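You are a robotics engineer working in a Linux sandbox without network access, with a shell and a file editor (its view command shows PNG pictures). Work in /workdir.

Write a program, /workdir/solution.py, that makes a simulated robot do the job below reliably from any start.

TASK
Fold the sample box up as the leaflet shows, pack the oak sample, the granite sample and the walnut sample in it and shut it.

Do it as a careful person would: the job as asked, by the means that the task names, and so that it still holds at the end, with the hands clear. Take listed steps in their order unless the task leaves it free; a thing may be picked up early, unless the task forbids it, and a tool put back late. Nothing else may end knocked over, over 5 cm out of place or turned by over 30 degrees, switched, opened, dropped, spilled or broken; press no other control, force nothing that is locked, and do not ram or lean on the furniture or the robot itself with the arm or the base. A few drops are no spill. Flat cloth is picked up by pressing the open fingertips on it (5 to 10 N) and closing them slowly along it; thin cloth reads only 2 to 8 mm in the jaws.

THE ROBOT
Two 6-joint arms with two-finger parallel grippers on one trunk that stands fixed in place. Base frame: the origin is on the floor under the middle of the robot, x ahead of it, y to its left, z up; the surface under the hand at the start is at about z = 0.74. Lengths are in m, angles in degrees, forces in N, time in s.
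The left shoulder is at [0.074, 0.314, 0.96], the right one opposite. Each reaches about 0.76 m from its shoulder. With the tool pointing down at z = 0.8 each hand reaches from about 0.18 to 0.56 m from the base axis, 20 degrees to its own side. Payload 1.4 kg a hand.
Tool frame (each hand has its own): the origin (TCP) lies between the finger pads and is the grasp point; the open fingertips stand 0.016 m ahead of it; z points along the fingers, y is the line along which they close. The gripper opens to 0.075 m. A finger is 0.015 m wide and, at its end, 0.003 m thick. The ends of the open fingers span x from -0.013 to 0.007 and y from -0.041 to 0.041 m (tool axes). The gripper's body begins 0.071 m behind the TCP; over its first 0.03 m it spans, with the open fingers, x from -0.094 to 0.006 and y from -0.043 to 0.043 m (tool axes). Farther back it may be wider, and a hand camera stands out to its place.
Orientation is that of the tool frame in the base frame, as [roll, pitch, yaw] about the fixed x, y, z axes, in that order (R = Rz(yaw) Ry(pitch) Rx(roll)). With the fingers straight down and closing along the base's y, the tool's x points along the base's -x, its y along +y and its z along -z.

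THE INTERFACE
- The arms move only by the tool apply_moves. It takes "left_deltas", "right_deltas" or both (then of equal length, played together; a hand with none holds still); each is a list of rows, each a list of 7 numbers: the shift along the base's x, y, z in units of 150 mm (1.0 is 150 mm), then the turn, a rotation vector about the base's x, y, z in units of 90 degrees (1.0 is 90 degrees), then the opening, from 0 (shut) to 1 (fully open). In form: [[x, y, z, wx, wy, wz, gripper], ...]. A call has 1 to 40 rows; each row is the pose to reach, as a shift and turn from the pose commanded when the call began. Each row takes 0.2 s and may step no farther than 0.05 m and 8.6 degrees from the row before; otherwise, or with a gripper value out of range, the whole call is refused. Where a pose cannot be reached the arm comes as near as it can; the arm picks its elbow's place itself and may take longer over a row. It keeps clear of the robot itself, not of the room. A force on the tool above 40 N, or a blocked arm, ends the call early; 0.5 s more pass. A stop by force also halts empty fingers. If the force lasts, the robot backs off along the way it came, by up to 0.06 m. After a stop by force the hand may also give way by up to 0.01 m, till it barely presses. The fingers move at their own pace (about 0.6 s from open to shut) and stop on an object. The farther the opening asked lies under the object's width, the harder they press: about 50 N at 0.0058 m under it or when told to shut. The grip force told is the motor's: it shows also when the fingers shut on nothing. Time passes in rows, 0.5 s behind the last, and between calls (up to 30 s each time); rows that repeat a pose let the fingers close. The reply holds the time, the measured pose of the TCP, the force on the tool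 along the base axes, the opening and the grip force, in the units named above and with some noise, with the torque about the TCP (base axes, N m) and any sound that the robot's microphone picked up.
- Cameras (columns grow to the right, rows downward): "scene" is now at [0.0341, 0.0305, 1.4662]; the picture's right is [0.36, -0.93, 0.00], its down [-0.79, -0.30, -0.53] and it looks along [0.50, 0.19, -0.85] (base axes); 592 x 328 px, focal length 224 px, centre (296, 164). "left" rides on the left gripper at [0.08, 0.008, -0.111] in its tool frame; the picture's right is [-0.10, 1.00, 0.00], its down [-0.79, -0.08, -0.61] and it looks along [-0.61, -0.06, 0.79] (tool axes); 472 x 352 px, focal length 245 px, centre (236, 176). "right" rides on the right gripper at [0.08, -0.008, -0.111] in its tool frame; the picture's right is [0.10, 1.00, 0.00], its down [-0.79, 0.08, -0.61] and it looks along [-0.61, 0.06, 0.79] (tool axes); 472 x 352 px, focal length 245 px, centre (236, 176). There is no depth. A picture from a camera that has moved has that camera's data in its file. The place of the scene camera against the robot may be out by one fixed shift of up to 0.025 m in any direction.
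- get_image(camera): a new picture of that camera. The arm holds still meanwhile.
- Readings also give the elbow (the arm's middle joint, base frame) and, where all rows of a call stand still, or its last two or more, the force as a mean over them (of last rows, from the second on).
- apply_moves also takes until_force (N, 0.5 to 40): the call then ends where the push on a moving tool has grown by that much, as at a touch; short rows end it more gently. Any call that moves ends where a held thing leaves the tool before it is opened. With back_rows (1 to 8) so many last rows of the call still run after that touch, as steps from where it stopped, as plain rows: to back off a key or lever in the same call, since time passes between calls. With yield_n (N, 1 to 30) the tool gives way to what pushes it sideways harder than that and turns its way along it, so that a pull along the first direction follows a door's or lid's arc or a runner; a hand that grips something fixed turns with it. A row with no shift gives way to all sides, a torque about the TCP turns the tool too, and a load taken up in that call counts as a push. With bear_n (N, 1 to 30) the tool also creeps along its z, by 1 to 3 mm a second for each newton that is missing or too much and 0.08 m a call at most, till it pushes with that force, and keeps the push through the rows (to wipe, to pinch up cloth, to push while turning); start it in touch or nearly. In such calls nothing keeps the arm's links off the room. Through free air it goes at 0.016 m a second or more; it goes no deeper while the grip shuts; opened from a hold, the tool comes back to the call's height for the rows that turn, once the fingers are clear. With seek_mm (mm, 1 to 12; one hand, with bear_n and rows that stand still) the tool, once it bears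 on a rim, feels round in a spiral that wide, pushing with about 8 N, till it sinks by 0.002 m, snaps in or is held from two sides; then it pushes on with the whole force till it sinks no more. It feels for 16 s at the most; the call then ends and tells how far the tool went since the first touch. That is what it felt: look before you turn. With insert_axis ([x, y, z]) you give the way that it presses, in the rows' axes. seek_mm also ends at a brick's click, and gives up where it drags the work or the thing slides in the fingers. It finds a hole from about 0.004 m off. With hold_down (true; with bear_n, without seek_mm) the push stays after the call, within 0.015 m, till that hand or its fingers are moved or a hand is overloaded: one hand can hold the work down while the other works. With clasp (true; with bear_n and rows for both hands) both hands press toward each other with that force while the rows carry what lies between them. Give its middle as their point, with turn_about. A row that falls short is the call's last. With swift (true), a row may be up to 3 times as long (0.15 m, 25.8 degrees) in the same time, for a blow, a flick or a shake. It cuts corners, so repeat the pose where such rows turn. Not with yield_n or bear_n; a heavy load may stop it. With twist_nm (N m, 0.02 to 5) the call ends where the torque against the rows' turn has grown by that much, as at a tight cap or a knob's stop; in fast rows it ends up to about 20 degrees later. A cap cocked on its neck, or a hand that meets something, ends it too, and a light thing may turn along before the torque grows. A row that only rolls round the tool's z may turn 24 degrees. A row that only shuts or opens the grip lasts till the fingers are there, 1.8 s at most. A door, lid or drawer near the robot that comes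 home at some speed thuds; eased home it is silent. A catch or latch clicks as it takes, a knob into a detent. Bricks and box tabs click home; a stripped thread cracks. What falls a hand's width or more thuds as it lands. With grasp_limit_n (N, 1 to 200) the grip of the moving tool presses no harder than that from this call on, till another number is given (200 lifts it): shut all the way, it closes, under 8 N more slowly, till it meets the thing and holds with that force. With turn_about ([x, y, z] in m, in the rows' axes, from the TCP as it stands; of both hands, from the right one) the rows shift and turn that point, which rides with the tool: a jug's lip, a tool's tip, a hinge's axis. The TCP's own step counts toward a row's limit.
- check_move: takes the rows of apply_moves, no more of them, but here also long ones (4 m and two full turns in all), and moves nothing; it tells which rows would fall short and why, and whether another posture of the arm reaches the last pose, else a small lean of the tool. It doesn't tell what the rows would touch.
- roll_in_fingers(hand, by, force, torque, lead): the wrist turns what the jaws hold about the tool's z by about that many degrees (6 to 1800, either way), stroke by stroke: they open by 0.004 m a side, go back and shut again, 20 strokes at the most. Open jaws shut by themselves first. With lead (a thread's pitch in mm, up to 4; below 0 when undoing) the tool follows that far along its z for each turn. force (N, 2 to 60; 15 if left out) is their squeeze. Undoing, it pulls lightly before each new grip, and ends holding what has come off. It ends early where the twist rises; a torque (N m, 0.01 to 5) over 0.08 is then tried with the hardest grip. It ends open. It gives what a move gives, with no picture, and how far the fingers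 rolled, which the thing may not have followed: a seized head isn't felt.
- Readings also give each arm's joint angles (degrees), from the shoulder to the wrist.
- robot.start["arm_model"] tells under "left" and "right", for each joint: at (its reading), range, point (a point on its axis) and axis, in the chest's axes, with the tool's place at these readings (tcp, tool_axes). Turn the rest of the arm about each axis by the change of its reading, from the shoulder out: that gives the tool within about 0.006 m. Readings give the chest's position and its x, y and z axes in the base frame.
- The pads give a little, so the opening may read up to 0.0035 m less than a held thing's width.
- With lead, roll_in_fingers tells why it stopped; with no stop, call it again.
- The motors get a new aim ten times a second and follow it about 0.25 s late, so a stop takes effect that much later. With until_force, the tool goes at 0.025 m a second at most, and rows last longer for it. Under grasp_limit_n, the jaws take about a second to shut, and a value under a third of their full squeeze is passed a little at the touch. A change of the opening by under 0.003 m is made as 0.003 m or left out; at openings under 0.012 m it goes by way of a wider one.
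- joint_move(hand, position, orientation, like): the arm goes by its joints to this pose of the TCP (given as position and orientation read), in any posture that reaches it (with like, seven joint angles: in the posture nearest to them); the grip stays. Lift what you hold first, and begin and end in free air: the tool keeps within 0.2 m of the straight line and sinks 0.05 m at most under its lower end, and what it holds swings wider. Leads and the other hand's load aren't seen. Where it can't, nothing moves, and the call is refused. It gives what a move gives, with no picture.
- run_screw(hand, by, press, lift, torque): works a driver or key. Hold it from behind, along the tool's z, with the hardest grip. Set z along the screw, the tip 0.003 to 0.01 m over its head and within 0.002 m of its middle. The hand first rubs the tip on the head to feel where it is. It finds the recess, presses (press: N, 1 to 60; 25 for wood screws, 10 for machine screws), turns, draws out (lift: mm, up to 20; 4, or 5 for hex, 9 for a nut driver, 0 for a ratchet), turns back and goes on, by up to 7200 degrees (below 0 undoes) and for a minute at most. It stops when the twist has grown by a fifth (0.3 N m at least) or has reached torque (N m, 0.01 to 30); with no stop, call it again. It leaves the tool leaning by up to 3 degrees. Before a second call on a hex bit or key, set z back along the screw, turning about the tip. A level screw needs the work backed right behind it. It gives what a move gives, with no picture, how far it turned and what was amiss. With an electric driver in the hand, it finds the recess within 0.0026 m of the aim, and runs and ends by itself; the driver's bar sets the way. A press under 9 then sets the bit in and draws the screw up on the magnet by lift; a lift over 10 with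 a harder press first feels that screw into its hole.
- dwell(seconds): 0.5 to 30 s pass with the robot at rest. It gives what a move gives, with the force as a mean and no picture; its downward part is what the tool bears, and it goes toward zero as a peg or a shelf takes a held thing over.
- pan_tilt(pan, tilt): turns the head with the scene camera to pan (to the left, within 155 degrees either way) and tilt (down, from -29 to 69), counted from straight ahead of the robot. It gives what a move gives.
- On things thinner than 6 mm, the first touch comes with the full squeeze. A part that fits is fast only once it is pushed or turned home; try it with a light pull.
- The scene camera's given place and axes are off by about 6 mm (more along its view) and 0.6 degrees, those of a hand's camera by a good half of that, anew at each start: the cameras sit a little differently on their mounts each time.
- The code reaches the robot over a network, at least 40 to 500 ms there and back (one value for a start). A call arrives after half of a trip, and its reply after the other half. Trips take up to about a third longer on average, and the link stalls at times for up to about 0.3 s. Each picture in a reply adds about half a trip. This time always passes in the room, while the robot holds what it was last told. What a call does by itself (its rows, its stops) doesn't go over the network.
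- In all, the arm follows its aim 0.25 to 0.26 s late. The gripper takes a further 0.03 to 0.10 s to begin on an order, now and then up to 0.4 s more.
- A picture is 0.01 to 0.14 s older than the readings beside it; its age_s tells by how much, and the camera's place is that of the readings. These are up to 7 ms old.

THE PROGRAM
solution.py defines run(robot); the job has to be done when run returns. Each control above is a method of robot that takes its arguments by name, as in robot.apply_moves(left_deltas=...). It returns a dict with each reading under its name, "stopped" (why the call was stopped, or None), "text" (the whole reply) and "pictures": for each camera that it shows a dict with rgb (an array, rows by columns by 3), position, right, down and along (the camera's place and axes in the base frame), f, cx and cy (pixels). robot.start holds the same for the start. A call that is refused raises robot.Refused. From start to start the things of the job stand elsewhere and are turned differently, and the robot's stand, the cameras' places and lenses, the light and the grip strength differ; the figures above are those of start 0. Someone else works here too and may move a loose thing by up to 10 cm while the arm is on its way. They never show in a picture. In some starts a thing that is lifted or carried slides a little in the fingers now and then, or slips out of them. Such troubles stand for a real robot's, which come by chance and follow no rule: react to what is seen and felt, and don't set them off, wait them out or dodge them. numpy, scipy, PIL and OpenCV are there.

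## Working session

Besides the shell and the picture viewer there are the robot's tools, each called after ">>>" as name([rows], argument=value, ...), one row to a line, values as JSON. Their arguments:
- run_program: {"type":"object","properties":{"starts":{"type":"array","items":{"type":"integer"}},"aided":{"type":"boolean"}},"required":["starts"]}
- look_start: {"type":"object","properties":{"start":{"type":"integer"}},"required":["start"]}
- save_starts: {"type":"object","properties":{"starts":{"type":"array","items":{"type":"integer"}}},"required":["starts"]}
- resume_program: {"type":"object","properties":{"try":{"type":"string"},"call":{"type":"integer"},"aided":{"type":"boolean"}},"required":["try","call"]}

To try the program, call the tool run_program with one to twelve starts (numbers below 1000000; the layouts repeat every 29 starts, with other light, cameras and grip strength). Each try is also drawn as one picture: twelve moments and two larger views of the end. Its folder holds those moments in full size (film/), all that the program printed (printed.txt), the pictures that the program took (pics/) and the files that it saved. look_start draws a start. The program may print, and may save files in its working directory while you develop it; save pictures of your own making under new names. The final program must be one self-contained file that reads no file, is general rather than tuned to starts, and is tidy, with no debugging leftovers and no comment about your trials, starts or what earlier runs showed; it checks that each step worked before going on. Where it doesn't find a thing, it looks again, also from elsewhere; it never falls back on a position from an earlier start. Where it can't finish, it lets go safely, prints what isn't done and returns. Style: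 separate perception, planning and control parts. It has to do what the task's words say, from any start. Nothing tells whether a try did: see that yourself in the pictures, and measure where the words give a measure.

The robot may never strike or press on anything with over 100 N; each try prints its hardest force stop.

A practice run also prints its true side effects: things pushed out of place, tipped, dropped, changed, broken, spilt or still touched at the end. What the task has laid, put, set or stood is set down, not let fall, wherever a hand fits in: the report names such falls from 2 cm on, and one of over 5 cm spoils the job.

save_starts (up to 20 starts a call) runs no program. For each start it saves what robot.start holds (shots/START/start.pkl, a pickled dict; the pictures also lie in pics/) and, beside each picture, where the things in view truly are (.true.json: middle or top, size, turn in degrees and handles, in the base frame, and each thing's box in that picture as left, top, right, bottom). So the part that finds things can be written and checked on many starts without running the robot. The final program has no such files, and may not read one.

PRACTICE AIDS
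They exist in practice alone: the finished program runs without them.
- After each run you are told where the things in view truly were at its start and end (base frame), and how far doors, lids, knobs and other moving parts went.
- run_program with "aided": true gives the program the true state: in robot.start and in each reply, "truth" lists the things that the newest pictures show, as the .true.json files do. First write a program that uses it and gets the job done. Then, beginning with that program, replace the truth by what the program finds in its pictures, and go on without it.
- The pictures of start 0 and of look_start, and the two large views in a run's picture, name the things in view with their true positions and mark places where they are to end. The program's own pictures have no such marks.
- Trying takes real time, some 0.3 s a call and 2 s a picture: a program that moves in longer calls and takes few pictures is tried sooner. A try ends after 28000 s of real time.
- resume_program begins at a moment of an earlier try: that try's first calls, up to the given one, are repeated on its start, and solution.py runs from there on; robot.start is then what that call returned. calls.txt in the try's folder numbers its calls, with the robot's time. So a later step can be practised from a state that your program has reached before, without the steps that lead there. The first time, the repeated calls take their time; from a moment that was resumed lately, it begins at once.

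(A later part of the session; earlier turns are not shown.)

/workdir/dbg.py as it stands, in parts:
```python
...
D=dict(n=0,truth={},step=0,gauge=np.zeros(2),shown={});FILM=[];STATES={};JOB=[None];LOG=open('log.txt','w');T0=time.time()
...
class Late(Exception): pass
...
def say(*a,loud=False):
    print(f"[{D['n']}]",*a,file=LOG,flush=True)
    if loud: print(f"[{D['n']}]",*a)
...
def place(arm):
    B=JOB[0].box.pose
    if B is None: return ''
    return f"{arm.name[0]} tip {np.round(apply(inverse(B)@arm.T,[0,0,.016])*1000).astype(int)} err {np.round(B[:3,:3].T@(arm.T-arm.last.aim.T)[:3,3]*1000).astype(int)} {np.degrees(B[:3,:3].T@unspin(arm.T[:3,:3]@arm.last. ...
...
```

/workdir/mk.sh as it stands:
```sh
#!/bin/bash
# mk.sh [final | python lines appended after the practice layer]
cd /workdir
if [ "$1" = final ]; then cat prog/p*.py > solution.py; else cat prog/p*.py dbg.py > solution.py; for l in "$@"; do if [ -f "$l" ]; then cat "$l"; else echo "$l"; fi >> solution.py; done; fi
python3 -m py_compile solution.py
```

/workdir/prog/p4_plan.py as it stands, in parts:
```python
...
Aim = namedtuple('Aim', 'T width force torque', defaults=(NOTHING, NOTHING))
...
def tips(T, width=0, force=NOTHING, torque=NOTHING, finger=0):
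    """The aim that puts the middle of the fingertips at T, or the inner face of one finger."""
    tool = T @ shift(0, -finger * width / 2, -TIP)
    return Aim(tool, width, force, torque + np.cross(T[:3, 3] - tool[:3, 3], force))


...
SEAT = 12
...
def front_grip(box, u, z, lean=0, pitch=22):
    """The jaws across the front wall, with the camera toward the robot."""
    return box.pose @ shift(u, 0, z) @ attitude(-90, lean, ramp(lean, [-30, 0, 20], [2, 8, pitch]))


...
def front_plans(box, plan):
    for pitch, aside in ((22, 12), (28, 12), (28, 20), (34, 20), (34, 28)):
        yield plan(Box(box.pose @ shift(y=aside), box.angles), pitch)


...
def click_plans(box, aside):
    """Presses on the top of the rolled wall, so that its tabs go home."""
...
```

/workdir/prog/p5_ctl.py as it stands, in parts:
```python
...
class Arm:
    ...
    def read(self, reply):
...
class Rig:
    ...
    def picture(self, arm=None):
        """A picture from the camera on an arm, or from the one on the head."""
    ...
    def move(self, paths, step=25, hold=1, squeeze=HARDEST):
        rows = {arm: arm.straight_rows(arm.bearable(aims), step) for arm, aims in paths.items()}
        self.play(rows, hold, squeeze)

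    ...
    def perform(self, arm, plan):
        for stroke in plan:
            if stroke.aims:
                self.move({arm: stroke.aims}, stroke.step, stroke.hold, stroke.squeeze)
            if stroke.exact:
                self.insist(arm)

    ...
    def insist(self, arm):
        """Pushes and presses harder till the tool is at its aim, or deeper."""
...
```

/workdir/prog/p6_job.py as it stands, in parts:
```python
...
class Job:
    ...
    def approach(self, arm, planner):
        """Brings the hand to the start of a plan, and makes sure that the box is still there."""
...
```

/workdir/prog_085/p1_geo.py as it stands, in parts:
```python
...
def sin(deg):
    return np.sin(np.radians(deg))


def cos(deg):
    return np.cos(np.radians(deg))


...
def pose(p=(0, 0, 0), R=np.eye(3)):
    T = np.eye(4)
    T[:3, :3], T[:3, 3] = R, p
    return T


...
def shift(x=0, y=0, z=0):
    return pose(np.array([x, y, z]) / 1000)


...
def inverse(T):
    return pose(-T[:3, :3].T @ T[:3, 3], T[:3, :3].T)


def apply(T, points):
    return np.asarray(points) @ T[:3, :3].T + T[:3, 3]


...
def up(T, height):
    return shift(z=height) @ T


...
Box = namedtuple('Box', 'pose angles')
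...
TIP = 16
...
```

View /workdir/v/a.png

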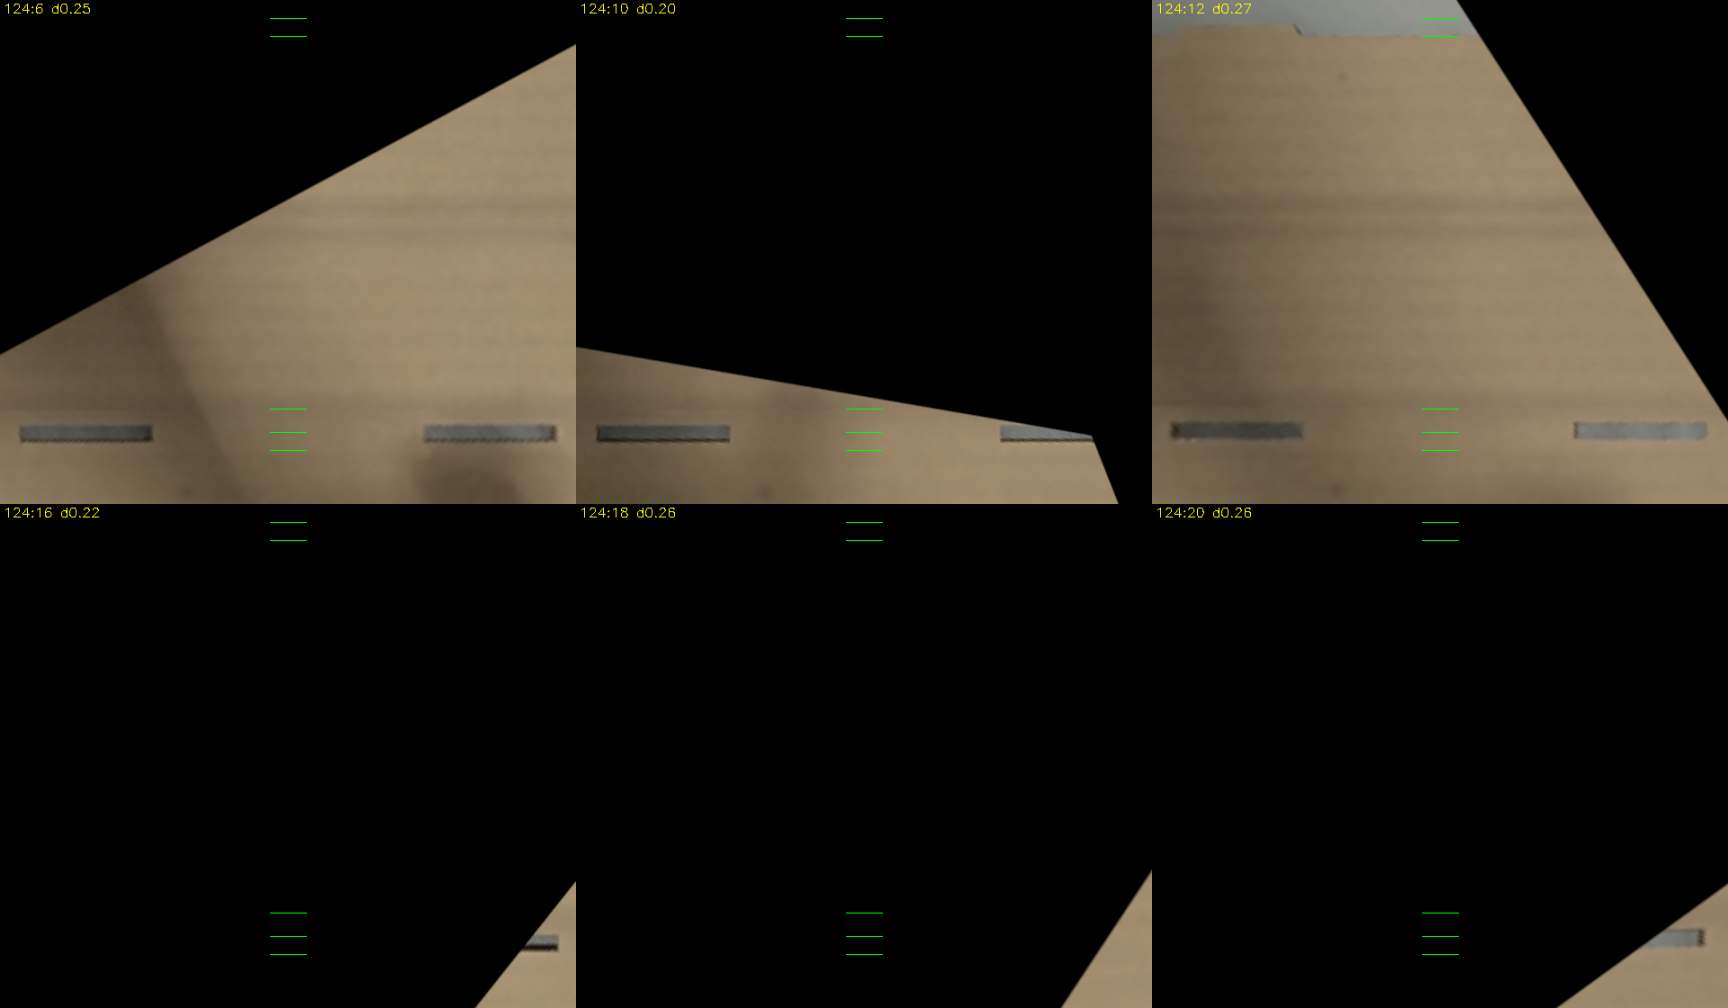

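```bash
cd /workdir; cat > exp/st.py <<'P'
def state(job,what):
    rig,a=job.rig,job.right;K=('front wall','wall top','inner wall')
    for k in K: D['truth'].pop('sample box '+k,None)
    rig.picture()
    if any('sample box '+k not in D['truth'] for k in K): rig.picture(a)
    v=[D['truth'].get('sample box '+k,{}).get('now',np.nan) for k in K];c=np.cumsum(v);L=np.array([49.1,6.8,50.6])
    t=D['truth'].get('sample box',{})
    say(what,'FR %.1f TO %.1f IN %.1f'%tuple(v),'tab %.2f %.2f'%(-76.5-L@cos(c),1.5+L@sin(c)),f"t{t.get('tilt')}",f'w {a.width:.1f}',place(a)[2:].split(' w')[0],loud=True)
    return v
def stepwise(job,plan,name=''):
    rig,a=job.rig,job.right
    for i,st in enumerate(plan):
        for j,aim in enumerate(st.aims):
            rig.move({a:[aim]},st.step,max(st.hold,2) if j==len(st.aims)-1 else 2,st.squeeze);state(job,f'{name}{i}.{j}')
        if st.exact: rig.insist(a);state(job,f'{name}{i} ins')
P
cat > exp/x9.py <<'P'
def roll(job):
    rig,a=job.rig,job.right;box=job.box
    state(job,'start')
    plan=job.approach(a,lambda box:front_plans(box,roll_plan))
    rig.perform(a,plan[:1]);stepwise(job,plan[1:4])
    aim=plan[4].aims[0]
    for w in (25,20,17,14): rig.move({a:[aim._replace(width=w)]},3,3);state(job,f'w{w}')
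    rig.move({a:[aim._replace(width=0)]},3,4);state(job,f'w0')
    rig.move({a:[Aim(aim.T,0)]},3,4,14);state(job,f'sq14')
    for w in (13,17,21,40): rig.move({a:[Aim(aim.T,w)]},3,3);v=state(job,f'w{w}')
    rig.move({a:[Aim(up(aim.T,70),40)]})
    if v[0]>80:
        plan=job.approach(a,lambda box:click_plans(box,0));stepwise(job,plan,'click')
    raise Late()
Job.roll_front_wall=roll
P
./mk.sh exp/st.py exp/x9.py
```

```text
(no output)
```

>>> resume_program(try="086_start124", call=293, aided=true)

```text
start 124: the program ran to its end; ended at 693 s after 81 calls; force stops 0; side effects: sample box lid is still touched; picture: runs/090_start124/film.png
truly, at the start (base frame, m): sample box middle [0.413, -0.183, 0.741], turned -108.0 degrees; oak sample middle [0.532, 0.275, 0.758], turned -177.0 degrees; sample box inside top [0.414, -0.184, 0.743], turned -108.0 degrees; granite sample middle [0.538, 0.169, 0.758], turned -177.0 degrees; walnut sample middle [0.544, 0.064, 0.758], turned -177.0 degrees; orange work t-shirt middle [0.337, 0.173, 0.751], its own corners (two of the hem, then the upper outer ends) [[0.292, 0.33, 0.749], [0.384, 0.33, 0.75], [0.437, 0.228, 0.75], [0.236, 0.228, 0.75]], the middle of its top edge [0.337, 0.356, 0.742], 28% lying open; sample box wall top middle [0.29, -0.143, 0.741], turned to -0.0 degrees (shut 90.0, open 0.0); sample box front wall middle [0.316, -0.152, 0.741], turned to -0.0 degrees (shut 90.0, open 0.0); sample box inner wall middle [0.264, -0.135, 0.741], turned to -0.0 degrees (shut 90.0, open 0.0); sample box left front ear middle [0.354, -0.032, 0.741], turned to -0.0 degrees (shut 90.0, open 0.0); sample box left side middle [0.452, -0.063, 0.741], turned to 0.0 degrees (shut 90.0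, open 0.0); sample box right front ear middle [0.276, -0.271, 0.741], turned to -0.0 degrees (shut 90.0, open 0.0); sample board middle [0.538, 0.169, 0.744], turned -177.0 degrees; sample box right side middle [0.374, -0.303, 0.741], turned to 0.0 degrees (shut 90.0, open 0.0); sample box back wall middle [0.509, -0.215, 0.741], turned to -0.0 degrees (shut 90.0, open 0.0); sample box left back ear middle [0.548, -0.095, 0.741], turned to 0.0 degrees (shut 90.0, open 0.0)
truly, at the end (base frame, m): sample box middle [0.387, -0.34, 0.742], turned 2.0 degrees; sample box inside top [0.387, -0.338, 0.743], turned 2.0 degrees; granite sample middle [0.538, 0.169, 0.758], turned -177.0 degrees; walnut sample middle [0.544, 0.064, 0.758], turned -177.0 degrees; sample box lid flap middle [0.377, -0.051, 0.742], turned to 0.8 degrees (shut 90.0, open 0.0); sample box wall top middle [0.389, -0.413, 0.791], turned to 89.6 degrees (shut 90.0, open 0.0); sample box lid middle [0.38, -0.142, 0.741], turned to 0.1 degrees (shut 90.0, open 0.0); sample box inner wall middle [0.389, -0.409, 0.766], turned to 89.5 degrees (shut 90.0, open 0.0); sample box front wall middle [0.39, -0.416, 0.766], turned to 89.4 degrees (shut 90.0, open 0.0); sample box right front ear middle [0.462, -0.41, 0.766], turned to 89.6 degrees (shut 90.0, open 0.0); sample box left lid wing middle [0.264, -0.144, 0.742], turned to 0.1 degrees (shut 90.0, open 0.0); sample box right lid wing middle [0.495, -0.135, 0.742], turned to 0.1 degrees (shut 90.0, open 0.0); sample box right side middle [0.489, -0.336, 0.766], turned to 89.2 degrees (shut 90.0, open 0.0); sample box left side middle [0.285, -0.343, 0.766], turned to 89.2 degrees (shut 90.0, open 0.0); sample box back wall middle [0.383, -0.238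, 0.742], turned to -0.2 degrees (shut 90.0, open 0.0); sample box left back ear middle [0.276, -0.243, 0.766], turned to -12.2 degrees (shut 90.0, open 0.0)
truly, parts that move: sample box wall top turns from 90 (shut) to 0 (open) degrees: -0 at the start, -0 to 98 on the way, 89.6 at the end; sample box front wall turns from 90 (shut) to 0 (open) degrees: -0 at the start, -0 to 91.6 on the way, 89.4 at the end; sample box inner wall turns from 90 (shut) to 0 (open) degrees: -0 at the start, -0 to 108 on the way, 89.5 at the end; sample box left front ear turns from 90 (shut) to 0 (open) degrees: -0 at the start, -0 to 99.7 on the way, 99.7 at the end; sample box left side turns from 90 (shut) to 0 (open) degrees: 0 at the start, 0 to 90.5 on the way, 89.2 at the end; sample box right front ear turns from 90 (shut) to 0 (open) degrees: -0 at the start, -0 to 99.8 on the way, 89.6 at the end; sample box right side turns from 90 (shut) to 0 (open) degrees: 0 at the start, 0 to 90.5 on the way, 89.2 at the end; sample box back wall turns from 90 (shut) to 0 (open) degrees: -0 at the start, -1.7 to -0 on the way, -0.2 at the end
 97.9 IN 54.4 tab -46.22 4.60 t0 w 29.9 tip [-62   6  12] err [ 3 -5  0] [-1  0  0] F [-2 -1  7]
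[325] 2 ins FR 90.5 TO 97.8 IN 56.2 tab -47.56 3.95 t0 w 30.0 tip [-63  10   7] err [ 2 -1 -5] [0 1 0] F [-2 -3  5]
[326] says: stopped in row 7 (right hand): the held thing left the tool; the commanded pose is now the measured one
[328] w25 FR 88.8 TO 94.2 IN 65.9 tab -52.52 3.03 t0 w 25.4 tip [-67   9   7] err [ 7 -2 -5] [ 0 -2  0] F [2 1 2]
[329] says: stopped in row 3 (right hand): the held thing left the tool; the commanded pose is now the measured one
[331] w20 FR 89.4 TO 70.8 IN 103.5 tab -65.06 2.61 t0 w 20.0 tip [-71  11   7] err [ 4  0 -5] [ 1 -1  0] F [0 1 1]
[333] w17 FR 89.4 TO 70.9 IN 103.2 tab -64.88 2.61 t0 w 17.0 tip [-71  11   7] err [ 3  0 -5] [ 1 -1  0] F [1 0 1]
[335] w14 FR 89.4 TO 70.9 IN 103.1 tab -64.80 2.62 t0 w 14.2 tip [-71  11   7] err [ 4  0 -5] [ 1 -1  0] F [1 0 2]
[337] w0 FR 89.9 TO 72.3 IN 108.0 tab -70.29 2.08 t1 w 8.5 tip [-73  11   7] err [ 2  0 -5] [ 1 -1  0] F [-1 -1  2]
[339] sq14 FR 89.9 TO 72.3 IN 107.9 tab -70.20 2.08 t1 w 9.0 tip [-74  11   7] err [ 1  0 -5] [ 1 -1  0] F [ 1  1 -1]
[341] w13 FR 89.6 TO 75.8 IN 103.1 tab -68.94 1.73 t0 w 13.0 tip [-74  11   7] err [ 1  0 -5] [ 1 -1  0] F [0 0 0]
[343] w17 FR 89.6 TO 76.4 IN 102.5 tab -68.92 1.66 t0 w 17.0 tip [-74  11   7] err [ 0  0 -5] [ 1 -1  0] F [0 0 0]
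[345] w21 FR 89.6 TO 76.8 IN 102.1 tab -68.91 1.62 t0 w 21.1 tip [-75  11   7] err [ 0  0 -5] [ 1 -1  0] F [0 0 0]
[347] w40 FR 89.6 TO 77.2 IN 101.8 tab -68.99 1.57 t0 w 40.0 tip [-75  11   7] err [ 0  0 -5] [ 1 -1  0] F [ 0 -1  0]
[362] click0.0 FR 89.5 TO 78.0 IN 101.0 tab -68.97 1.49 t0 w 0.0 tip [-73   5  89] err [-1  3 -5] [1 0 0] F [ 0 -4 -2]
[364] click0.1 FR 89.5 TO 78.0 IN 101.0 tab -68.97 1.49 t0 w 0.0 tip [-72   5  55] err [0 3 1] [ 0  0 -1] F [-1 -1  2]
[365] says: heard: click, click
[366] click1.0 FR 89.5 TO 81.1 IN 98.0 tab -68.98 1.12 t0 w 0.0 tip [-71   6  53] err [ 1  4 -1] [ 0  0 -1] F [ 0 -1 10]
[368] click2.0 FR 89.5 TO 84.1 IN 95.0 tab -68.93 0.77 t0 w 0.0 tip [-71   6  53] err [ 1  4 -1] [ 0  0 -1] F [ 1  2 18]
[370] click3.0 FR 89.6 TO 89.6 IN 89.6 tab -68.98 0.10 t0 w 0.0 tip [-69  11  47] err [ 3  9 -7] [ 1  0 -1] F [ 0  1 28]
[372] click4.0 FR 89.4 TO 89.6 IN 89.5 tab -68.89 0.13 t0 w 0.0 tip [-72   6  53] err [-1  4 -1] [ 0  0 -1] F [2 4 1]
[374] click4.1 FR 89.4 TO 89.6 IN 89.5 tab -68.89 0.13 t0 w 0.0 tip [-73   1  93] err [-2 -1 -1] [ 0  0 -1] F [ 1  1 -1]
[374] LATE in 4
4@293 159s
```

```bash
cd /workdir; head -30 runs/090_start124/printed.txt
```

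```text
[295] start FR nan TO nan IN 1.5 tab nan nan t0 w 0.0 tip [ 36   0 231] err [ 0  0 -2] [0 0 0] F [ 0  4 -2]
[301] 0.0 FR 43.3 TO 40.8 IN 1.5 tab -116.81 92.39 t0 w 59.7 tip [-148    0   62] err [ 2 -4 -1] [0 0 0] F [-3 -3  0]
[303] 0.1 FR 62.5 TO 43.1 IN 1.5 tab -82.46 99.96 t0 w 59.7 tip [-122    1   70] err [ 5 -3 -2] [ 0 -1  0] F [-4 -3 -1]
[305] 0.2 FR 80.2 TO 46.7 IN 1.5 tab -49.34 94.98 t0 w 59.5 tip [-95   2  70] err [ 6 -2 -1] [ 1 -1  0] F [-4 -3  0]
[307] 0.3 FR 91.6 TO 53.5 IN 5.0 tab -25.69 79.69 t0 w 56.6 tip [-75   3  62] err [ 3 -1 -1] [0 0 0] F [-5 -3  0]
[308] 0 ins FR 91.6 TO 53.5 IN 5.0 tab -25.69 79.69 t0 w 56.6 tip [-75   3  62] err [ 3 -1 -1] [0 0 0] F [-5 -3  0]
[310] 1.0 FR 91.5 TO 54.8 IN 12.2 tab -22.48 72.90 t0 w 49.7 tip [-71   3  60] err [-2 -1  1] [ 0  0 -1] F [-6 -1  3]
[312] 1.1 FR 91.1 TO 62.3 IN 20.4 tab -19.17 59.10 t0 w 44.1 tip [-67   3  55] err [-4 -1  2] [ 0  2 -1] F [-4 -1  7]
[315] 1 ins FR 91.0 TO 66.6 IN 22.1 tab -18.76 53.45 t0 w 43.9 tip [-65   5  52] err [-2  0  0] [1 1 0] F [-6 -1  8]
[317] 2.0 FR 90.8 TO 68.0 IN 30.5 tab -19.54 44.88 t0 w 44.2 tip [-67   3  49] err [-7 -1  5] [ 0  2 -1] F [-3  4 11]
[319] 2.1 FR 90.6 TO 97.8 IN 30.1 tab -29.66 18.10 t0 w 41.3 tip [-57   5  25] err [ 2  1 -8] [1 0 0] F [1 3 5]
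[321] 2.2 FR 90.6 TO 98.0 IN 41.5 tab -36.80 10.76 t0 w 35.2 tip [-60   5  20] err [ 3  1 -4] [1 0 0] F [-1  3  8]
[323] 2.3 FR 90.5 TO 97.9 IN 54.4 tab -46.22 4.60 t0 w 29.9 tip [-62   6  12] err [ 3 -5  0] [-1  0  0] F [-2 -1  7]
[325] 2 ins FR 90.5 TO 97.8 IN 56.2 tab -47.56 3.95 t0 w 30.0 tip [-63  10   7] err [ 2 -1 -5] [0 1 0] F [-2 -3  5]
[326] says: stopped in row 7 (right hand): the held thing left the tool; the commanded pose is now the measured one
[328] w25 FR 88.8 TO 94.2 IN 65.9 tab -52.52 3.03 t0 w 25.4 tip [-67   9   7] err [ 7 -2 -5] [ 0 -2  0] F [2 1 2]
[329] says: stopped in row 3 (right hand): the held thing left the tool; the commanded pose is now the measured one
[331] w20 FR 89.4 TO 70.8 IN 103.5 tab -65.06 2.61 t0 w 20.0 tip [-71  11   7] err [ 4  0 -5] [ 1 -1  0] F [0 1 1]
[333] w17 FR 89.4 TO 70.9 IN 103.2 tab -64.88 2.61 t0 w 17.0 tip [-71  11   7] err [ 3  0 -5] [ 1 -1  0] F [1 0 1]
[335] w14 FR 89.4 TO 70.9 IN 103.1 tab -64.80 2.62 t0 w 14.2 tip [-71  11   7] err [ 4  0 -5] [ 1 -1  0] F [1 0 2]
[337] w0 FR 89.9 TO 72.3 IN 108.0 tab -70.29 2.08 t1 w 8.5 tip [-73  11   7] err [ 2  0 -5] [ 1 -1  0] F [-1 -1  2]
[339] sq14 FR 89.9 TO 72.3 IN 107.9 tab -70.20 2.08 t1 w 9.0 tip [-74  11   7] err [ 1  0 -5] [ 1 -1  0] F [ 1  1 -1]
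[341] w13 FR 89.6 TO 75.8 IN 103.1 tab -68.94 1.73 t0 w 13.0 tip [-74  11   7] err [ 1  0 -5] [ 1 -1  0] F [0 0 0]
[343] w17 FR 89.6 TO 76.4 IN 102.5 tab -68.92 1.66 t0 w 17.0 tip [-74  11   7] err [ 0  0 -5] [ 1 -1  0] F [0 0 0]
[345] w21 FR 89.6 TO 76.8 IN 102.1 tab -68.91 1.62 t0 w 21.1 tip [-75  11   7] err [ 0  0 -5] [ 1 -1  0] F [0 0 0]
[347] w40 FR 89.6 TO 77.2 IN 101.8 tab -68.99 1.57 t0 w 40.0 tip [-75  11   7] err [ 0  0 -5] [ 1 -1  0] F [ 0 -1  0]
[362] click0.0 FR 89.5 TO 78.0 IN 101.0 tab -68.97 1.49 t0 w 0.0 tip [-73   5  89] err [-1  3 -5] [1 0 0] F [ 0 -4 -2]
[364] click0.1 FR 89.5 TO 78.0 IN 101.0 tab -68.97 1.49 t0 w 0.0 tip [-72   5  55] err [0 3 1] [ 0  0 -1] F [-1 -1  2]
[365] says: heard: click, click
[366] click1.0 FR 89.5 TO 81.1 IN 98.0 tab -68.98 1.12 t0 w 0.0 tip [-71   6  53] err [ 1  4 -1] [ 0  0 -1] F [ 0 -1 10]
```

```bash
cd /workdir; cat > exp/x9.py <<'P'
def roll(job):
    rig,a=job.rig,job.right;box=job.box
    plan=job.approach(a,lambda box:front_plans(box,roll_plan))
    rig.perform(a,plan[:4]);state(job,'down')
    rig.perform(a,plan[4:5]);state(job,'shut')
    aim=plan[4].aims[-1]
    for sq in (14,10,8,6,4,2): rig.move({a:[Aim(aim.T,0,-4*Z)]},3,3,sq);state(job,f'sq{sq}')
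    for w in (20,40): rig.move({a:[Aim(aim.T,w)]},3,3,2);v=state(job,f'w{w}')
    raise Late()
Job.roll_front_wall=roll
P
./mk.sh exp/st.py exp/x9.py
```

```text
(no output)
```

>>> resume_program(try="086_start124", call=293, aided=true)

```text
start 124: the program ran to its end; ended at 642 s after 29 calls; force stops 0; side effects: sample box lid is still touched; picture: runs/091_start124/film.png
truly, at the start (base frame, m): sample box middle [0.413, -0.183, 0.741], turned -108.0 degrees; oak sample middle [0.532, 0.275, 0.758], turned -177.0 degrees; sample box inside top [0.414, -0.184, 0.743], turned -108.0 degrees; granite sample middle [0.538, 0.169, 0.758], turned -177.0 degrees; walnut sample middle [0.544, 0.064, 0.758], turned -177.0 degrees; orange work t-shirt middle [0.337, 0.173, 0.751], its own corners (two of the hem, then the upper outer ends) [[0.292, 0.33, 0.749], [0.384, 0.33, 0.75], [0.437, 0.228, 0.75], [0.236, 0.228, 0.75]], the middle of its top edge [0.337, 0.356, 0.742], 28% lying open; sample box wall top middle [0.29, -0.143, 0.741], turned to -0.0 degrees (shut 90.0, open 0.0); sample box front wall middle [0.316, -0.152, 0.741], turned to -0.0 degrees (shut 90.0, open 0.0); sample box inner wall middle [0.264, -0.135, 0.741], turned to -0.0 degrees (shut 90.0, open 0.0); sample box left front ear middle [0.354, -0.032, 0.741], turned to -0.0 degrees (shut 90.0, open 0.0); sample box left side middle [0.452, -0.063, 0.741], turned to 0.0 degrees (shut 90.0, open 0.0); sample box right front ear middle [0.276, -0.271, 0.741], turned to -0.0 degrees (shut 90.0, open 0.0); sample board middle [0.538, 0.169, 0.744], turned -177.0 degrees; sample box right side middle [0.374, -0.303, 0.741], turned to 0.0 degrees (shut 90.0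, open 0.0); sample box back wall middle [0.509, -0.215, 0.741], turned to -0.0 degrees (shut 90.0, open 0.0); sample box left back ear middle [0.548, -0.095, 0.741], turned to 0.0 degrees (shut 90.0, open 0.0)
truly, at the end (base frame, m): sample box middle [0.387, -0.34, 0.742], turned 2.0 degrees; sample box inside top [0.387, -0.338, 0.743], turned 2.0 degrees; granite sample middle [0.538, 0.169, 0.758], turned -177.0 degrees; walnut sample middle [0.544, 0.064, 0.758], turned -177.0 degrees; sample box front wall middle [0.39, -0.416, 0.766], turned to 89.8 degrees (shut 90.0, open 0.0); sample box inner wall middle [0.389, -0.409, 0.769], turned to 108.5 degrees (shut 90.0, open 0.0); sample box lid flap middle [0.377, -0.051, 0.742], turned to 0.5 degrees (shut 90.0, open 0.0); sample box wall top middle [0.389, -0.413, 0.792], turned to 69.7 degrees (shut 90.0, open 0.0); sample box lid middle [0.38, -0.143, 0.741], turned to 0.3 degrees (shut 90.0, open 0.0); sample box right front ear middle [0.462, -0.411, 0.767], turned to 89.6 degrees (shut 90.0, open 0.0); sample box left side middle [0.285, -0.343, 0.766], turned to 88.4 degrees (shut 90.0, open 0.0); sample box right side middle [0.489, -0.336, 0.766], turned to 88.4 degrees (shut 90.0, open 0.0); sample box left lid wing middle [0.264, -0.144, 0.742], turned to 0.1 degrees (shut 90.0, open 0.0); sample box right lid wing middle [0.495, -0.135, 0.742], turned to 0.0 degrees (shut 90.0, open 0.0); sample box back wall middle [0.383, -0.239, 0.742], turned to -0.4 degrees (shut 90.0, open 0.0); sample box left back ear middle [0.275, -0.244, 0.766], turned to -12.2 degrees (shut 90.0, open 0.0)
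truly, parts that move: sample box wall top turns from 90 (shut) to 0 (open) degrees: -0 at the start, -0 to 97.4 on the way, 69.7 at the end; sample box front wall turns from 90 (shut) to 0 (open) degrees: -0 at the start, -0 to 91.6 on the way, 89.8 at the end; sample box inner wall turns from 90 (shut) to 0 (open) degrees: -0 at the start, -0 to 108.9 on the way, 108.5 at the end; sample box left front ear turns from 90 (shut) to 0 (open) degrees: -0 at the start, -0 to 99.6 on the way, 90.3 at the end; sample box left side turns from 90 (shut) to 0 (open) degrees: 0 at the start, 0 to 90.2 on the way, 88.4 at the end; sample box right front ear turns from 90 (shut) to 0 (open) degrees: -0 at the start, -0 to 99.8 on the way, 89.6 at the end; sample box right side turns from 90 (shut) to 0 (open) degrees: 0 at the start, 0 to 90.2 on the way, 88.4 at the end; sample box back wall turns from 90 (shut) to 0 (open) degrees: -0 at the start, -0.8 to -0 on the way, -0.4 at the end
[304] down FR 89.8 TO 97.3 IN 56.0 tab -47.03 4.63 t0 w 30.8 tip [-62   9   9] err [ 2 -2 -3] [0 0 0] F [-3 -3  6]
[306] shut FR 89.9 TO 71.3 IN 108.9 tab -70.24 2.19 t0 w 8.5 tip [-73   8   9] err [ 2 -3 -3] [-1  0  0] F [1 4 2]
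[308] sq14 FR 89.9 TO 71.3 IN 108.8 tab -70.15 2.19 t0 w 9.0 tip [-74   8  10] err [ 0 -3 -2] [0 0 0] F [3 3 3]
[310] sq10 FR 89.9 TO 71.3 IN 108.8 tab -70.15 2.19 t0 w 9.0 tip [-74   8  10] err [ 0 -3 -2] [0 0 0] F [1 0 3]
[312] sq8 FR 89.9 TO 71.3 IN 108.8 tab -70.15 2.19 t0 w 9.0 tip [-74   8  10] err [ 0 -3 -2] [0 0 0] F [0 1 4]
[314] sq6 FR 89.9 TO 71.4 IN 108.7 tab -70.14 2.18 t0 w 9.2 tip [-74   8  10] err [ 0 -3 -2] [0 0 0] F [1 3 4]
[316] sq4 FR 89.9 TO 71.5 IN 108.6 tab -70.14 2.17 t0 w 9.2 tip [-74   8   9] err [ 0 -3 -3] [0 0 0] F [1 2 2]
[318] sq2 FR 89.9 TO 71.6 IN 108.5 tab -70.14 2.16 t0 w 9.2 tip [-74   8  10] err [ 0 -3 -2] [0 0 0] F [ 0 -1  4]
[320] w20 FR 89.8 TO 69.7 IN 108.6 tab -68.62 2.41 t0 w 20.2 tip [-74  10  10] err [ 0 -1 -2] [0 0 0] F [2 3 0]
[322] w40 FR 89.8 TO 69.7 IN 108.5 tab -68.54 2.41 t0 w 40.2 tip [-75   9  10] err [ 0 -2 -2] [0 0 0] F [2 2 1]
[322] LATE in 4
4@293 76s
```

```bash
cd /workdir; cat > exp/x9.py <<'P'
def roll(job):
    rig,a=job.rig,job.right;box=job.box
    plan=job.approach(a,lambda box:front_plans(box,roll_plan))
    rig.perform(a,plan[:4])
    rig.perform(a,plan[4:5]);state(job,'shut')
    aim=plan[4].aims[-1]
    box=Box(aim.T@shift(z=TIP)@inverse(front_grip(Box(np.eye(4),{}),-73.1,SEAT)),box.angles)
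    for lean in (0,3,6,9,12,15):
        w=9+35*sin(lean)
        t=tips(front_grip(box,-68.6,SEAT,-lean),w,-8*Z,0.5*min(lean/3,1)*box.pose[:3,1],finger=-1)
        if lean==0: say(apply(inverse(box.pose)@t.T,[0,0,.016])*1000,loud=True)
        rig.move({a:[t._replace(width=0)]},3,3,20);state(job,f'lean{lean}')
    for w in (25,40): rig.move({a:[Aim(t.T,w)]},3,3,20);v=state(job,f'w{w}')
    raise Late()
Job.roll_front_wall=roll
P
./mk.sh exp/st.py exp/x9.py; python3 - <<'P'
exec(open('/workdir/v/st.py').read())
b=Box(np.eye(4),{})
for f in (1,-1): print(f,apply(tips(front_grip(b,-68.6,12,-10),10,finger=f).T,[[0,0,.016],[0,0,-0.03]])*1000)
P
```

```text
1 [[-73.5  -0.   12.9]
 [-65.6   4.8  57.9]]
-1 [[-63.7   0.   11.1]
 [-55.7   4.8  56.2]]
```

```bash
cd /workdir; sed -i 's/finger=-1/finger=1/' exp/x9.py; ./mk.sh exp/st.py exp/x9.py
```

```text
(no output)
```

>>> resume_program(try="086_start124", call=293, aided=true)

```text
start 124: the program ran to its end; ended at 643 s after 29 calls; force stops 0; side effects: sample box lid is still touched; picture: runs/092_start124/film.png
truly, at the start (base frame, m): sample box middle [0.413, -0.183, 0.741], turned -108.0 degrees; oak sample middle [0.532, 0.275, 0.758], turned -177.0 degrees; sample box inside top [0.414, -0.184, 0.743], turned -108.0 degrees; granite sample middle [0.538, 0.169, 0.758], turned -177.0 degrees; walnut sample middle [0.544, 0.064, 0.758], turned -177.0 degrees; orange work t-shirt middle [0.337, 0.173, 0.751], its own corners (two of the hem, then the upper outer ends) [[0.292, 0.33, 0.749], [0.384, 0.33, 0.75], [0.437, 0.228, 0.75], [0.236, 0.228, 0.75]], the middle of its top edge [0.337, 0.356, 0.742], 28% lying open; sample box wall top middle [0.29, -0.143, 0.741],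 turned to -0.0 degrees (shut 90.0, open 0.0); sample box front wall middle [0.316, -0.152, 0.741], turned to -0.0 degrees (shut 90.0, open 0.0); sample box inner wall middle [0.264, -0.135, 0.741], turned to -0.0 degrees (shut 90.0, open 0.0); sample box left front ear middle [0.354, -0.032, 0.741], turned to -0.0 degrees (shut 90.0, open 0.0); sample box left side middle [0.452, -0.063, 0.741], turned to 0.0 degrees (shut 90.0, open 0.0); sample box right front ear middle [0.276, -0.271, 0.741], turned to -0.0 degrees (shut 90.0, open 0.0); sample board middle [0.538, 0.169, 0.744], turned -177.0 degrees; sample box right side middle [0.374, -0.303, 0.741], turned to 0.0 degrees (shut 90.0, open 0.0); sample box back wall middle [0.509, -0.215, 0.741], turned to -0.0 degrees (shut 90.0, open 0.0); sample box left back ear middle [0.548, -0.095, 0.741], turned to 0.0 degrees (shut 90.0, open 0.0)
truly, at the end (base frame, m): sample box middle [0.387, -0.339, 0.742], turned 2.0 degrees; sample box inside top [0.387, -0.338, 0.743], turned 2.0 degrees; granite sample middle [0.538, 0.169, 0.758], turned -177.0 degrees; walnut sample middle [0.544, 0.064, 0.758], turned -177.0 degrees; sample box inner wall middle [0.39, -0.409, 0.768], turned to 99.8 degrees (shut 90.0, open 0.0); sample box front wall middle [0.39, -0.416, 0.766], turned to 89.5 degrees (shut 90.0, open 0.0); sample box lid flap middle [0.376, -0.051, 0.742], turned to 0.5 degrees (shut 90.0, open 0.0); sample box wall top middle [0.39, -0.413, 0.791], turned to 79.2 degrees (shut 90.0, open 0.0); sample box lid middle [0.38, -0.142, 0.741], turned to 0.1 degrees (shut 90.0, open 0.0); sample box right front ear middle [0.463, -0.41, 0.767], turned to 89.6 degrees (shut 90.0, open 0.0); sample box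 left side middle [0.285, -0.343, 0.766], turned to 88.8 degrees (shut 90.0, open 0.0); sample box right side middle [0.489, -0.336, 0.766], turned to 88.8 degrees (shut 90.0, open 0.0); sample box left lid wing middle [0.264, -0.143, 0.742], turned to 0.1 degrees (shut 90.0, open 0.0); sample box right lid wing middle [0.495, -0.135, 0.742], turned to 0.0 degrees (shut 90.0, open 0.0); sample box back wall middle [0.383, -0.238, 0.742], turned to -0.1 degrees (shut 90.0, open 0.0); sample box left back ear middle [0.276, -0.243, 0.766], turned to -12.2 degrees (shut 90.0, open 0.0)
truly, parts that move: sample box wall top turns from 90 (shut) to 0 (open) degrees: -0 at the start, -0 to 97.9 on the way, 79.2 at the end; sample box front wall turns from 90 (shut) to 0 (open) degrees: -0 at the start, -0 to 91.6 on the way, 89.5 at the end; sample box inner wall turns from 90 (shut) to 0 (open) degrees: -0 at the start, -0 to 109.2 on the way, 99.8 at the end; sample box left front ear turns from 90 (shut) to 0 (open) degrees: -0 at the start, -0 to 99.6 on the way, 89.6 at the end; sample box left side turns from 90 (shut) to 0 (open) degrees: 0 at the start, 0 to 90.5 on the way, 88.8 at the end; sample box right front ear turns from 90 (shut) to 0 (open) degrees: -0 at the start, -0 to 101 on the way, 89.6 at the end; sample box right side turns from 90 (shut) to 0 (open) degrees: 0 at the start, 0 to 90.5 on the way, 88.8 at the end; sample box back wall turns from 90 (shut) to 0 (open) degrees: -0 at the start, -0.8 to 1.7 on the way, -0.1 at the end
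[304] says: stopped in row 4 (right hand): the held thing left the tool; the commanded pose is now the measured one
[306] shut FR 89.9 TO 71.0 IN 109.2 tab -70.25 2.23 t0 w 8.5 tip [-73   9   7] err [ 1 -2 -5] [ 0 -1  0] F [2 3 4]
[306] [-73.1  -0.   12. ]
[308] lean0 FR 89.9 TO 71.0 IN 109.1 tab -70.16 2.23 t0 w 8.8 tip [-74   9   7] err [ 0 -2 -5] [ 0 -1  0] F [1 4 6]
[310] lean3 FR 90.4 TO 73.0 IN 107.2 tab -70.17 1.94 t0 w 9.0 tip [-74   9   7] err [ 2 -2 -5] [0 0 0] F [-1 -3  6]
[312] lean6 FR 90.5 TO 75.5 IN 104.8 tab -70.18 1.65 t0 w 9.7 tip [-74   9   7] err [ 2 -2 -6] [ 0 -1 -1] F [-2 -5  4]
[314] lean9 FR 90.5 TO 77.5 IN 102.9 tab -70.21 1.42 t0 w 10.7 tip [-74   9   8] err [ 3 -2 -5] [-1 -2 -1] F [-3  1  6]
[316] lean12 FR 90.5 TO 79.4 IN 101.1 tab -70.26 1.20 t1 w 12.3 tip [-75   9  10] err [ 3 -2 -4] [-1 -2 -1] F [-3  0  7]
[318] lean15 FR 90.5 TO 79.7 IN 100.7 tab -70.17 1.16 t2 w 14.4 tip [-76   9  11] err [ 3 -2 -3] [-1 -2 -1] F [-4  2  9]
[320] w25 FR 89.5 TO 79.2 IN 99.8 tab -68.94 1.35 t0 w 24.4 tip [-75   9  13] err [ 4 -2 -2] [0 0 0] F [-1 -1  1]
[322] w40 FR 89.5 TO 79.2 IN 99.8 tab -68.94 1.35 t0 w 39.5 tip [-76   9  13] err [ 3 -2 -2] [0 0 0] F [-1 -1  1]
[322] LATE in 4
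4@293 57s
```

```bash
cd /workdir; awk '/STEP 4/{p=1} p' runs/086_start147/log.txt | cut -c1-200 | head -90
```

```text
[291] STEP 4 rolling over the front wall 794s
[294]   hover 146 0.88 [-1.1 -0.7  0. ]
[295]     r tip [-132    7   -5] err [ 7  3 -2] [ 1 -2 -1] F [-7 -1 -3] w75/75 
[296]     r tip [-97   0  37] err [ 1  2 -1] [ 0  0 -1] F [-2  0  3] w30/30 
[297]     r tip [-99   4  37] err [12 -7  4] [-1 -2  1] F [11  3 13] w16/13 
[298]     r tip [-116    9   40] err [-1 -2  0] [0 0 0] F [ 1 -1 -2] w35/35 
[299]     r tip [-115   11  121] err [0 0 1] [0 0 0] F [ 1  1 -2] w35/35 
[305]   track 386 0.74 0.4s
[305]   track 428 0.82 0.3s
[305] look at 0.384 -0.437 85 off [-2.1 -0.4] 0.5 t0 FR 54/0 S+ 78/77 S- 80/80 FE- 91/89
[308]   hover 141 0.88 [-0.5 -1.  -0.2]
[309]     r tip [-107    7   70] err [ 9  4 -1] [ 1 -1  0] F [1 2 2] w31/30 
[310]     r tip [-92  -8  41] err [ 5  4 -2] [ 0 -1  0] F [-1  0  2] w31/30 
[311]     r tip [-111   17   36] err [1 6 2] [ 0  1 -1] F [4 0 6] w14/13 
[312]     r tip [-110   14   38] err [ 4  3 -2] [0 0 0] F [ 1  1 -2] w35/35 
[313]     r tip [-111   14  118] err [ 3  3 -2] [0 0 0] F [ 1  0 -2] w35/35 
[319]   track 419 0.84 0.4s
[319]   track 370 0.78 0.3s
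[319] look at 0.385 -0.438 86 off [-1.6  0. ] 0.6 t0 FR 46/48 TO 37/42
[322]   hover 129 0.78 [-1.6 -0.4  0.2]
[323]     r tip [-176    5   63] err [-1  0  2] [0 0 0] F [-1 -1  2] w60/60 
[324]     before r tip [-75   7  61] err [ 4  2 -2] [ 1 -1  0] F [-6 -3  0] w57/56
[325]     r tip [-76   6  61] err [ 3  1 -2] [1 0 0] F [-4 -2  1] w57/56 
[326]     before r tip [-68   7  56] err [-5  2  4] [ 0  1 -1] F [-2  1  6] w44/44
[329]     r tip [-65   6  53] err [-3  2  0] [0 1 0] F [-7  1 11] w44/44 
[330]     before r tip [-62   7  44] err [ 2 -4 32] [-1 -1 -1] F [-1  3 27] w30/31
[333]     r tip [-70   8  68] err [-5 -3  1] [-1  1 -1] F [-1  0 -1] w50/50 
[339]   track 382 0.70 0.4s
[339]   track 388 0.78 0.2s
[339] look at 0.386 -0.438 86 off [-0.7 -0. ] 0.9 t0 FR 94/44 TO 90/48 IN 90/7 S+ 86/86 S- 86/85
[339] STEP 5 locking the front wall 970s
[342]   hover 105 0.47 [ 0.3  1.8 -0.3]
[343]     r tip [-73   4  55] err [-1  2  1] [0 0 0] F [1 0 2] w0/0 
[344]     r tip [-63  15  36] err [  8  12 -18] [ 2 -2 -1] F [2 2 1] w0/0 
[345]     r tip [-52  26  20] err [ 18  22 -34] [ 4 -5 -1] F [ 0 -1  1] w0/0 
[346]     r tip [-41  36   4] err [ 29  32 -50] [ 6 -8 -1] F [-1 -2  6] w0/0 
[347]     r tip [-72   3  93] err [ 0  1 -1] [ 0  0 -1] F [ 0  0 -3] w0/0 
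[350]   hover 108 0.61 [-0.7 -0.5 -0.1]
[351]     r tip [-94  -7  20] err [-19  -7   8] [-1  5 -1] F [-3  0  5] w50/50 
[352]     r tip [-77 -10  26] err [-2 -9 14] [-1  2  0] F [ 0  0 11] w2/0 
[353]     r tip [-78  -9  26] err [-3 -9 21] [-1  2  0] F [ 1  1 13] w3/0 
[354]     r tip [-81  -7  10] err [-7 -7  5] [-1  2  0] F [-1  0  4] w71/70 
[355]     r tip [-74   7  63] err [ 0 -1 -1] [1 0 0] F [ 0 -1 -2] w70/70 
[358]   hover 137 0.60 [0.5 1.  0. ]
[359]     r tip [-72   1  54] err [0 0 0] [0 0 0] F [0 0 1] w0/0 
[360]     r tip [-64  11  37] err [  7   9 -17] [ 2 -2  0] F [ 0 -1  2] w0/0 
[361]     r tip [-52  23  20] err [ 18  21 -34] [ 5 -5  0] F [0 0 3] w0/0 
[362]     r tip [-40  35   4] err [ 29  32 -51] [ 6 -8  0] F [0 0 7] w0/0 
[363]     r tip [-71   0  92] err [ 0 -1 -2] [0 0 0] F [ 0  0 -3] w0/0 
[366]   hover 100 0.58 [-0.7 -0.7 -0.1]
[367]     r tip [-76  -2  17] err [-2 -2  5] [0 0 0] F [0 1 3] w50/50 
[368]     r tip [-75   1  10] err [-1  1 -2] [0 0 0] F [1 1 1] w0/0 
[369]     r tip [-72   3   4] err [ 1  3 -1] [1 0 0] F [0 3 4] w0/0 
[370]     r tip [-43   5   8] err [29  5  3] [ 2 -5  0] F [ 4 -2  5] w70/70 
[371]     r tip [-72   5  65] err [ 1 -3  1] [ 0 -1  0] F [ 1  0 -2] w70/70 
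[374]   hover 161 0.67 [ 1.   1.4 -0.1]
[375]     r tip [-72  42  54] err [-1  0  0] [0 0 0] F [ 0 -1  2] w0/0 
[376]     r tip [-62  52  38] err [  9  10 -16] [ 2 -2  0] F [0 0 2] w0/0 
[377]     r tip [-51  62  24] err [ 18  19 -30] [ 4 -5  0] F [0 0 3] w0/0 
[378]     r tip [-33  78   5] err [ 35  35 -50] [ 6 -9  0] F [0 2 2] w0/0 
[379]     r tip [-71  41  95] err [ 0 -1  1] [0 0 0] F [ 0  0 -3] w0/0 
[382]   hover 102 0.58 [-1.3 -0.5 -0.1]
[383]     r tip [-75  -3  16] err [ 0 -3  4] [0 0 0] F [-1  0  4] w50/50 
[384]     r tip [-74  -3  12] err [ 0 -3  0] [0 0 0] F [-1  0  2] w0/0 
[385]     r tip [-71   2   4] err [ 3  2 -1] [1 0 0] F [0 1 4] w0/0 
[386]     r tip [-44   3   8] err [29  3  3] [ 2 -5  1] F [ 3 -1  6] w69/70 
[387]     r tip [-72   8  64] err [ 2 -1 -1] [ 0 -1  0] F [ 1  0 -2] w70/70 
[390]   hover 105 0.48 [0.3 0.5 0.2]
[391]     r tip [-71 -39  54] err [1 1 0] [0 0 0] F [-1 -1  2] w0/0 
[392]     r tip [-62 -27  32] err [  9  12 -22] [ 2 -2  0] F [0 1 1] w0/0 
[393]     r tip [-51 -13  12] err [ 19  25 -42] [ 5 -5  0] F [1 1 1] w0/0 
[394]     r tip [-45  -8   3] err [ 24  30 -51] [ 6 -6  0] F [-2 -4 10] w0/0 
[395]     r tip [-70 -39  91] err [ 1  1 -3] [0 0 0] F [ 0  1 -2] w0/0 
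[401]   track 401 0.79 0.2s
[401] look at 0.387 -0.439 86 off [-0.1 -0.8] -0.1 t0 FR 94/38 TO 90/29 IN 90/5
[401] TROUBLE the tabs do not click home ['lock_front_wall:1948']
[410]   track 415 0.80 0.2s
[410] look at 0.387 -0.438 86 off [ 0.  -0.5] 0.1 t0 FR 94/39 TO 90/29 IN 90/5
[413]   hover 144 0.77 [-1.2  0.5  0. ]
[414]     l tip [259   6   0] err [ 2  5 -4] [ 1 -1  0] F [ 3  3 14] w0/0 
[417]   hover 136 0.60 [-0.3  2.  -0.5]
[418]     r tip [-73   3  54] err [-1  0  0] [0 0 0] F [0 0 2] w0/0 
[419]     r tip [-64  15  36] err [  8  11 -18] [ 2 -2 -1] F [0 2 1] w0/0 
[420]     r tip [-52  27  18] err [ 19  23 -36] [ 5 -5 -1] F [0 2 2] w0/0 
[421]     r tip [-42  37   4] err [ 29  33 -51] [ 6 -8 -1] F [1 1 6] w0/0 
[422]     r tip [-73   4  94] err [0 1 0] [ 0  0 -1] F [ 1  0 -2] w0/0 
[425]   hover 86 0.49 [-0.9 -0.3 -0.3]
[426]     r tip [-73   1  17] err [1 1 5] [0 0 0] F [-1  2  3] w50/50 
[427]     r tip [-71   1  11] err [ 3  1 -1] [0 0 0] F [-1 -1  1] w0/0 
[428]     r tip [-69   7   4] err [ 5  6 -1] [ 1 -1  0] F [1 2 4] w0/0 
```

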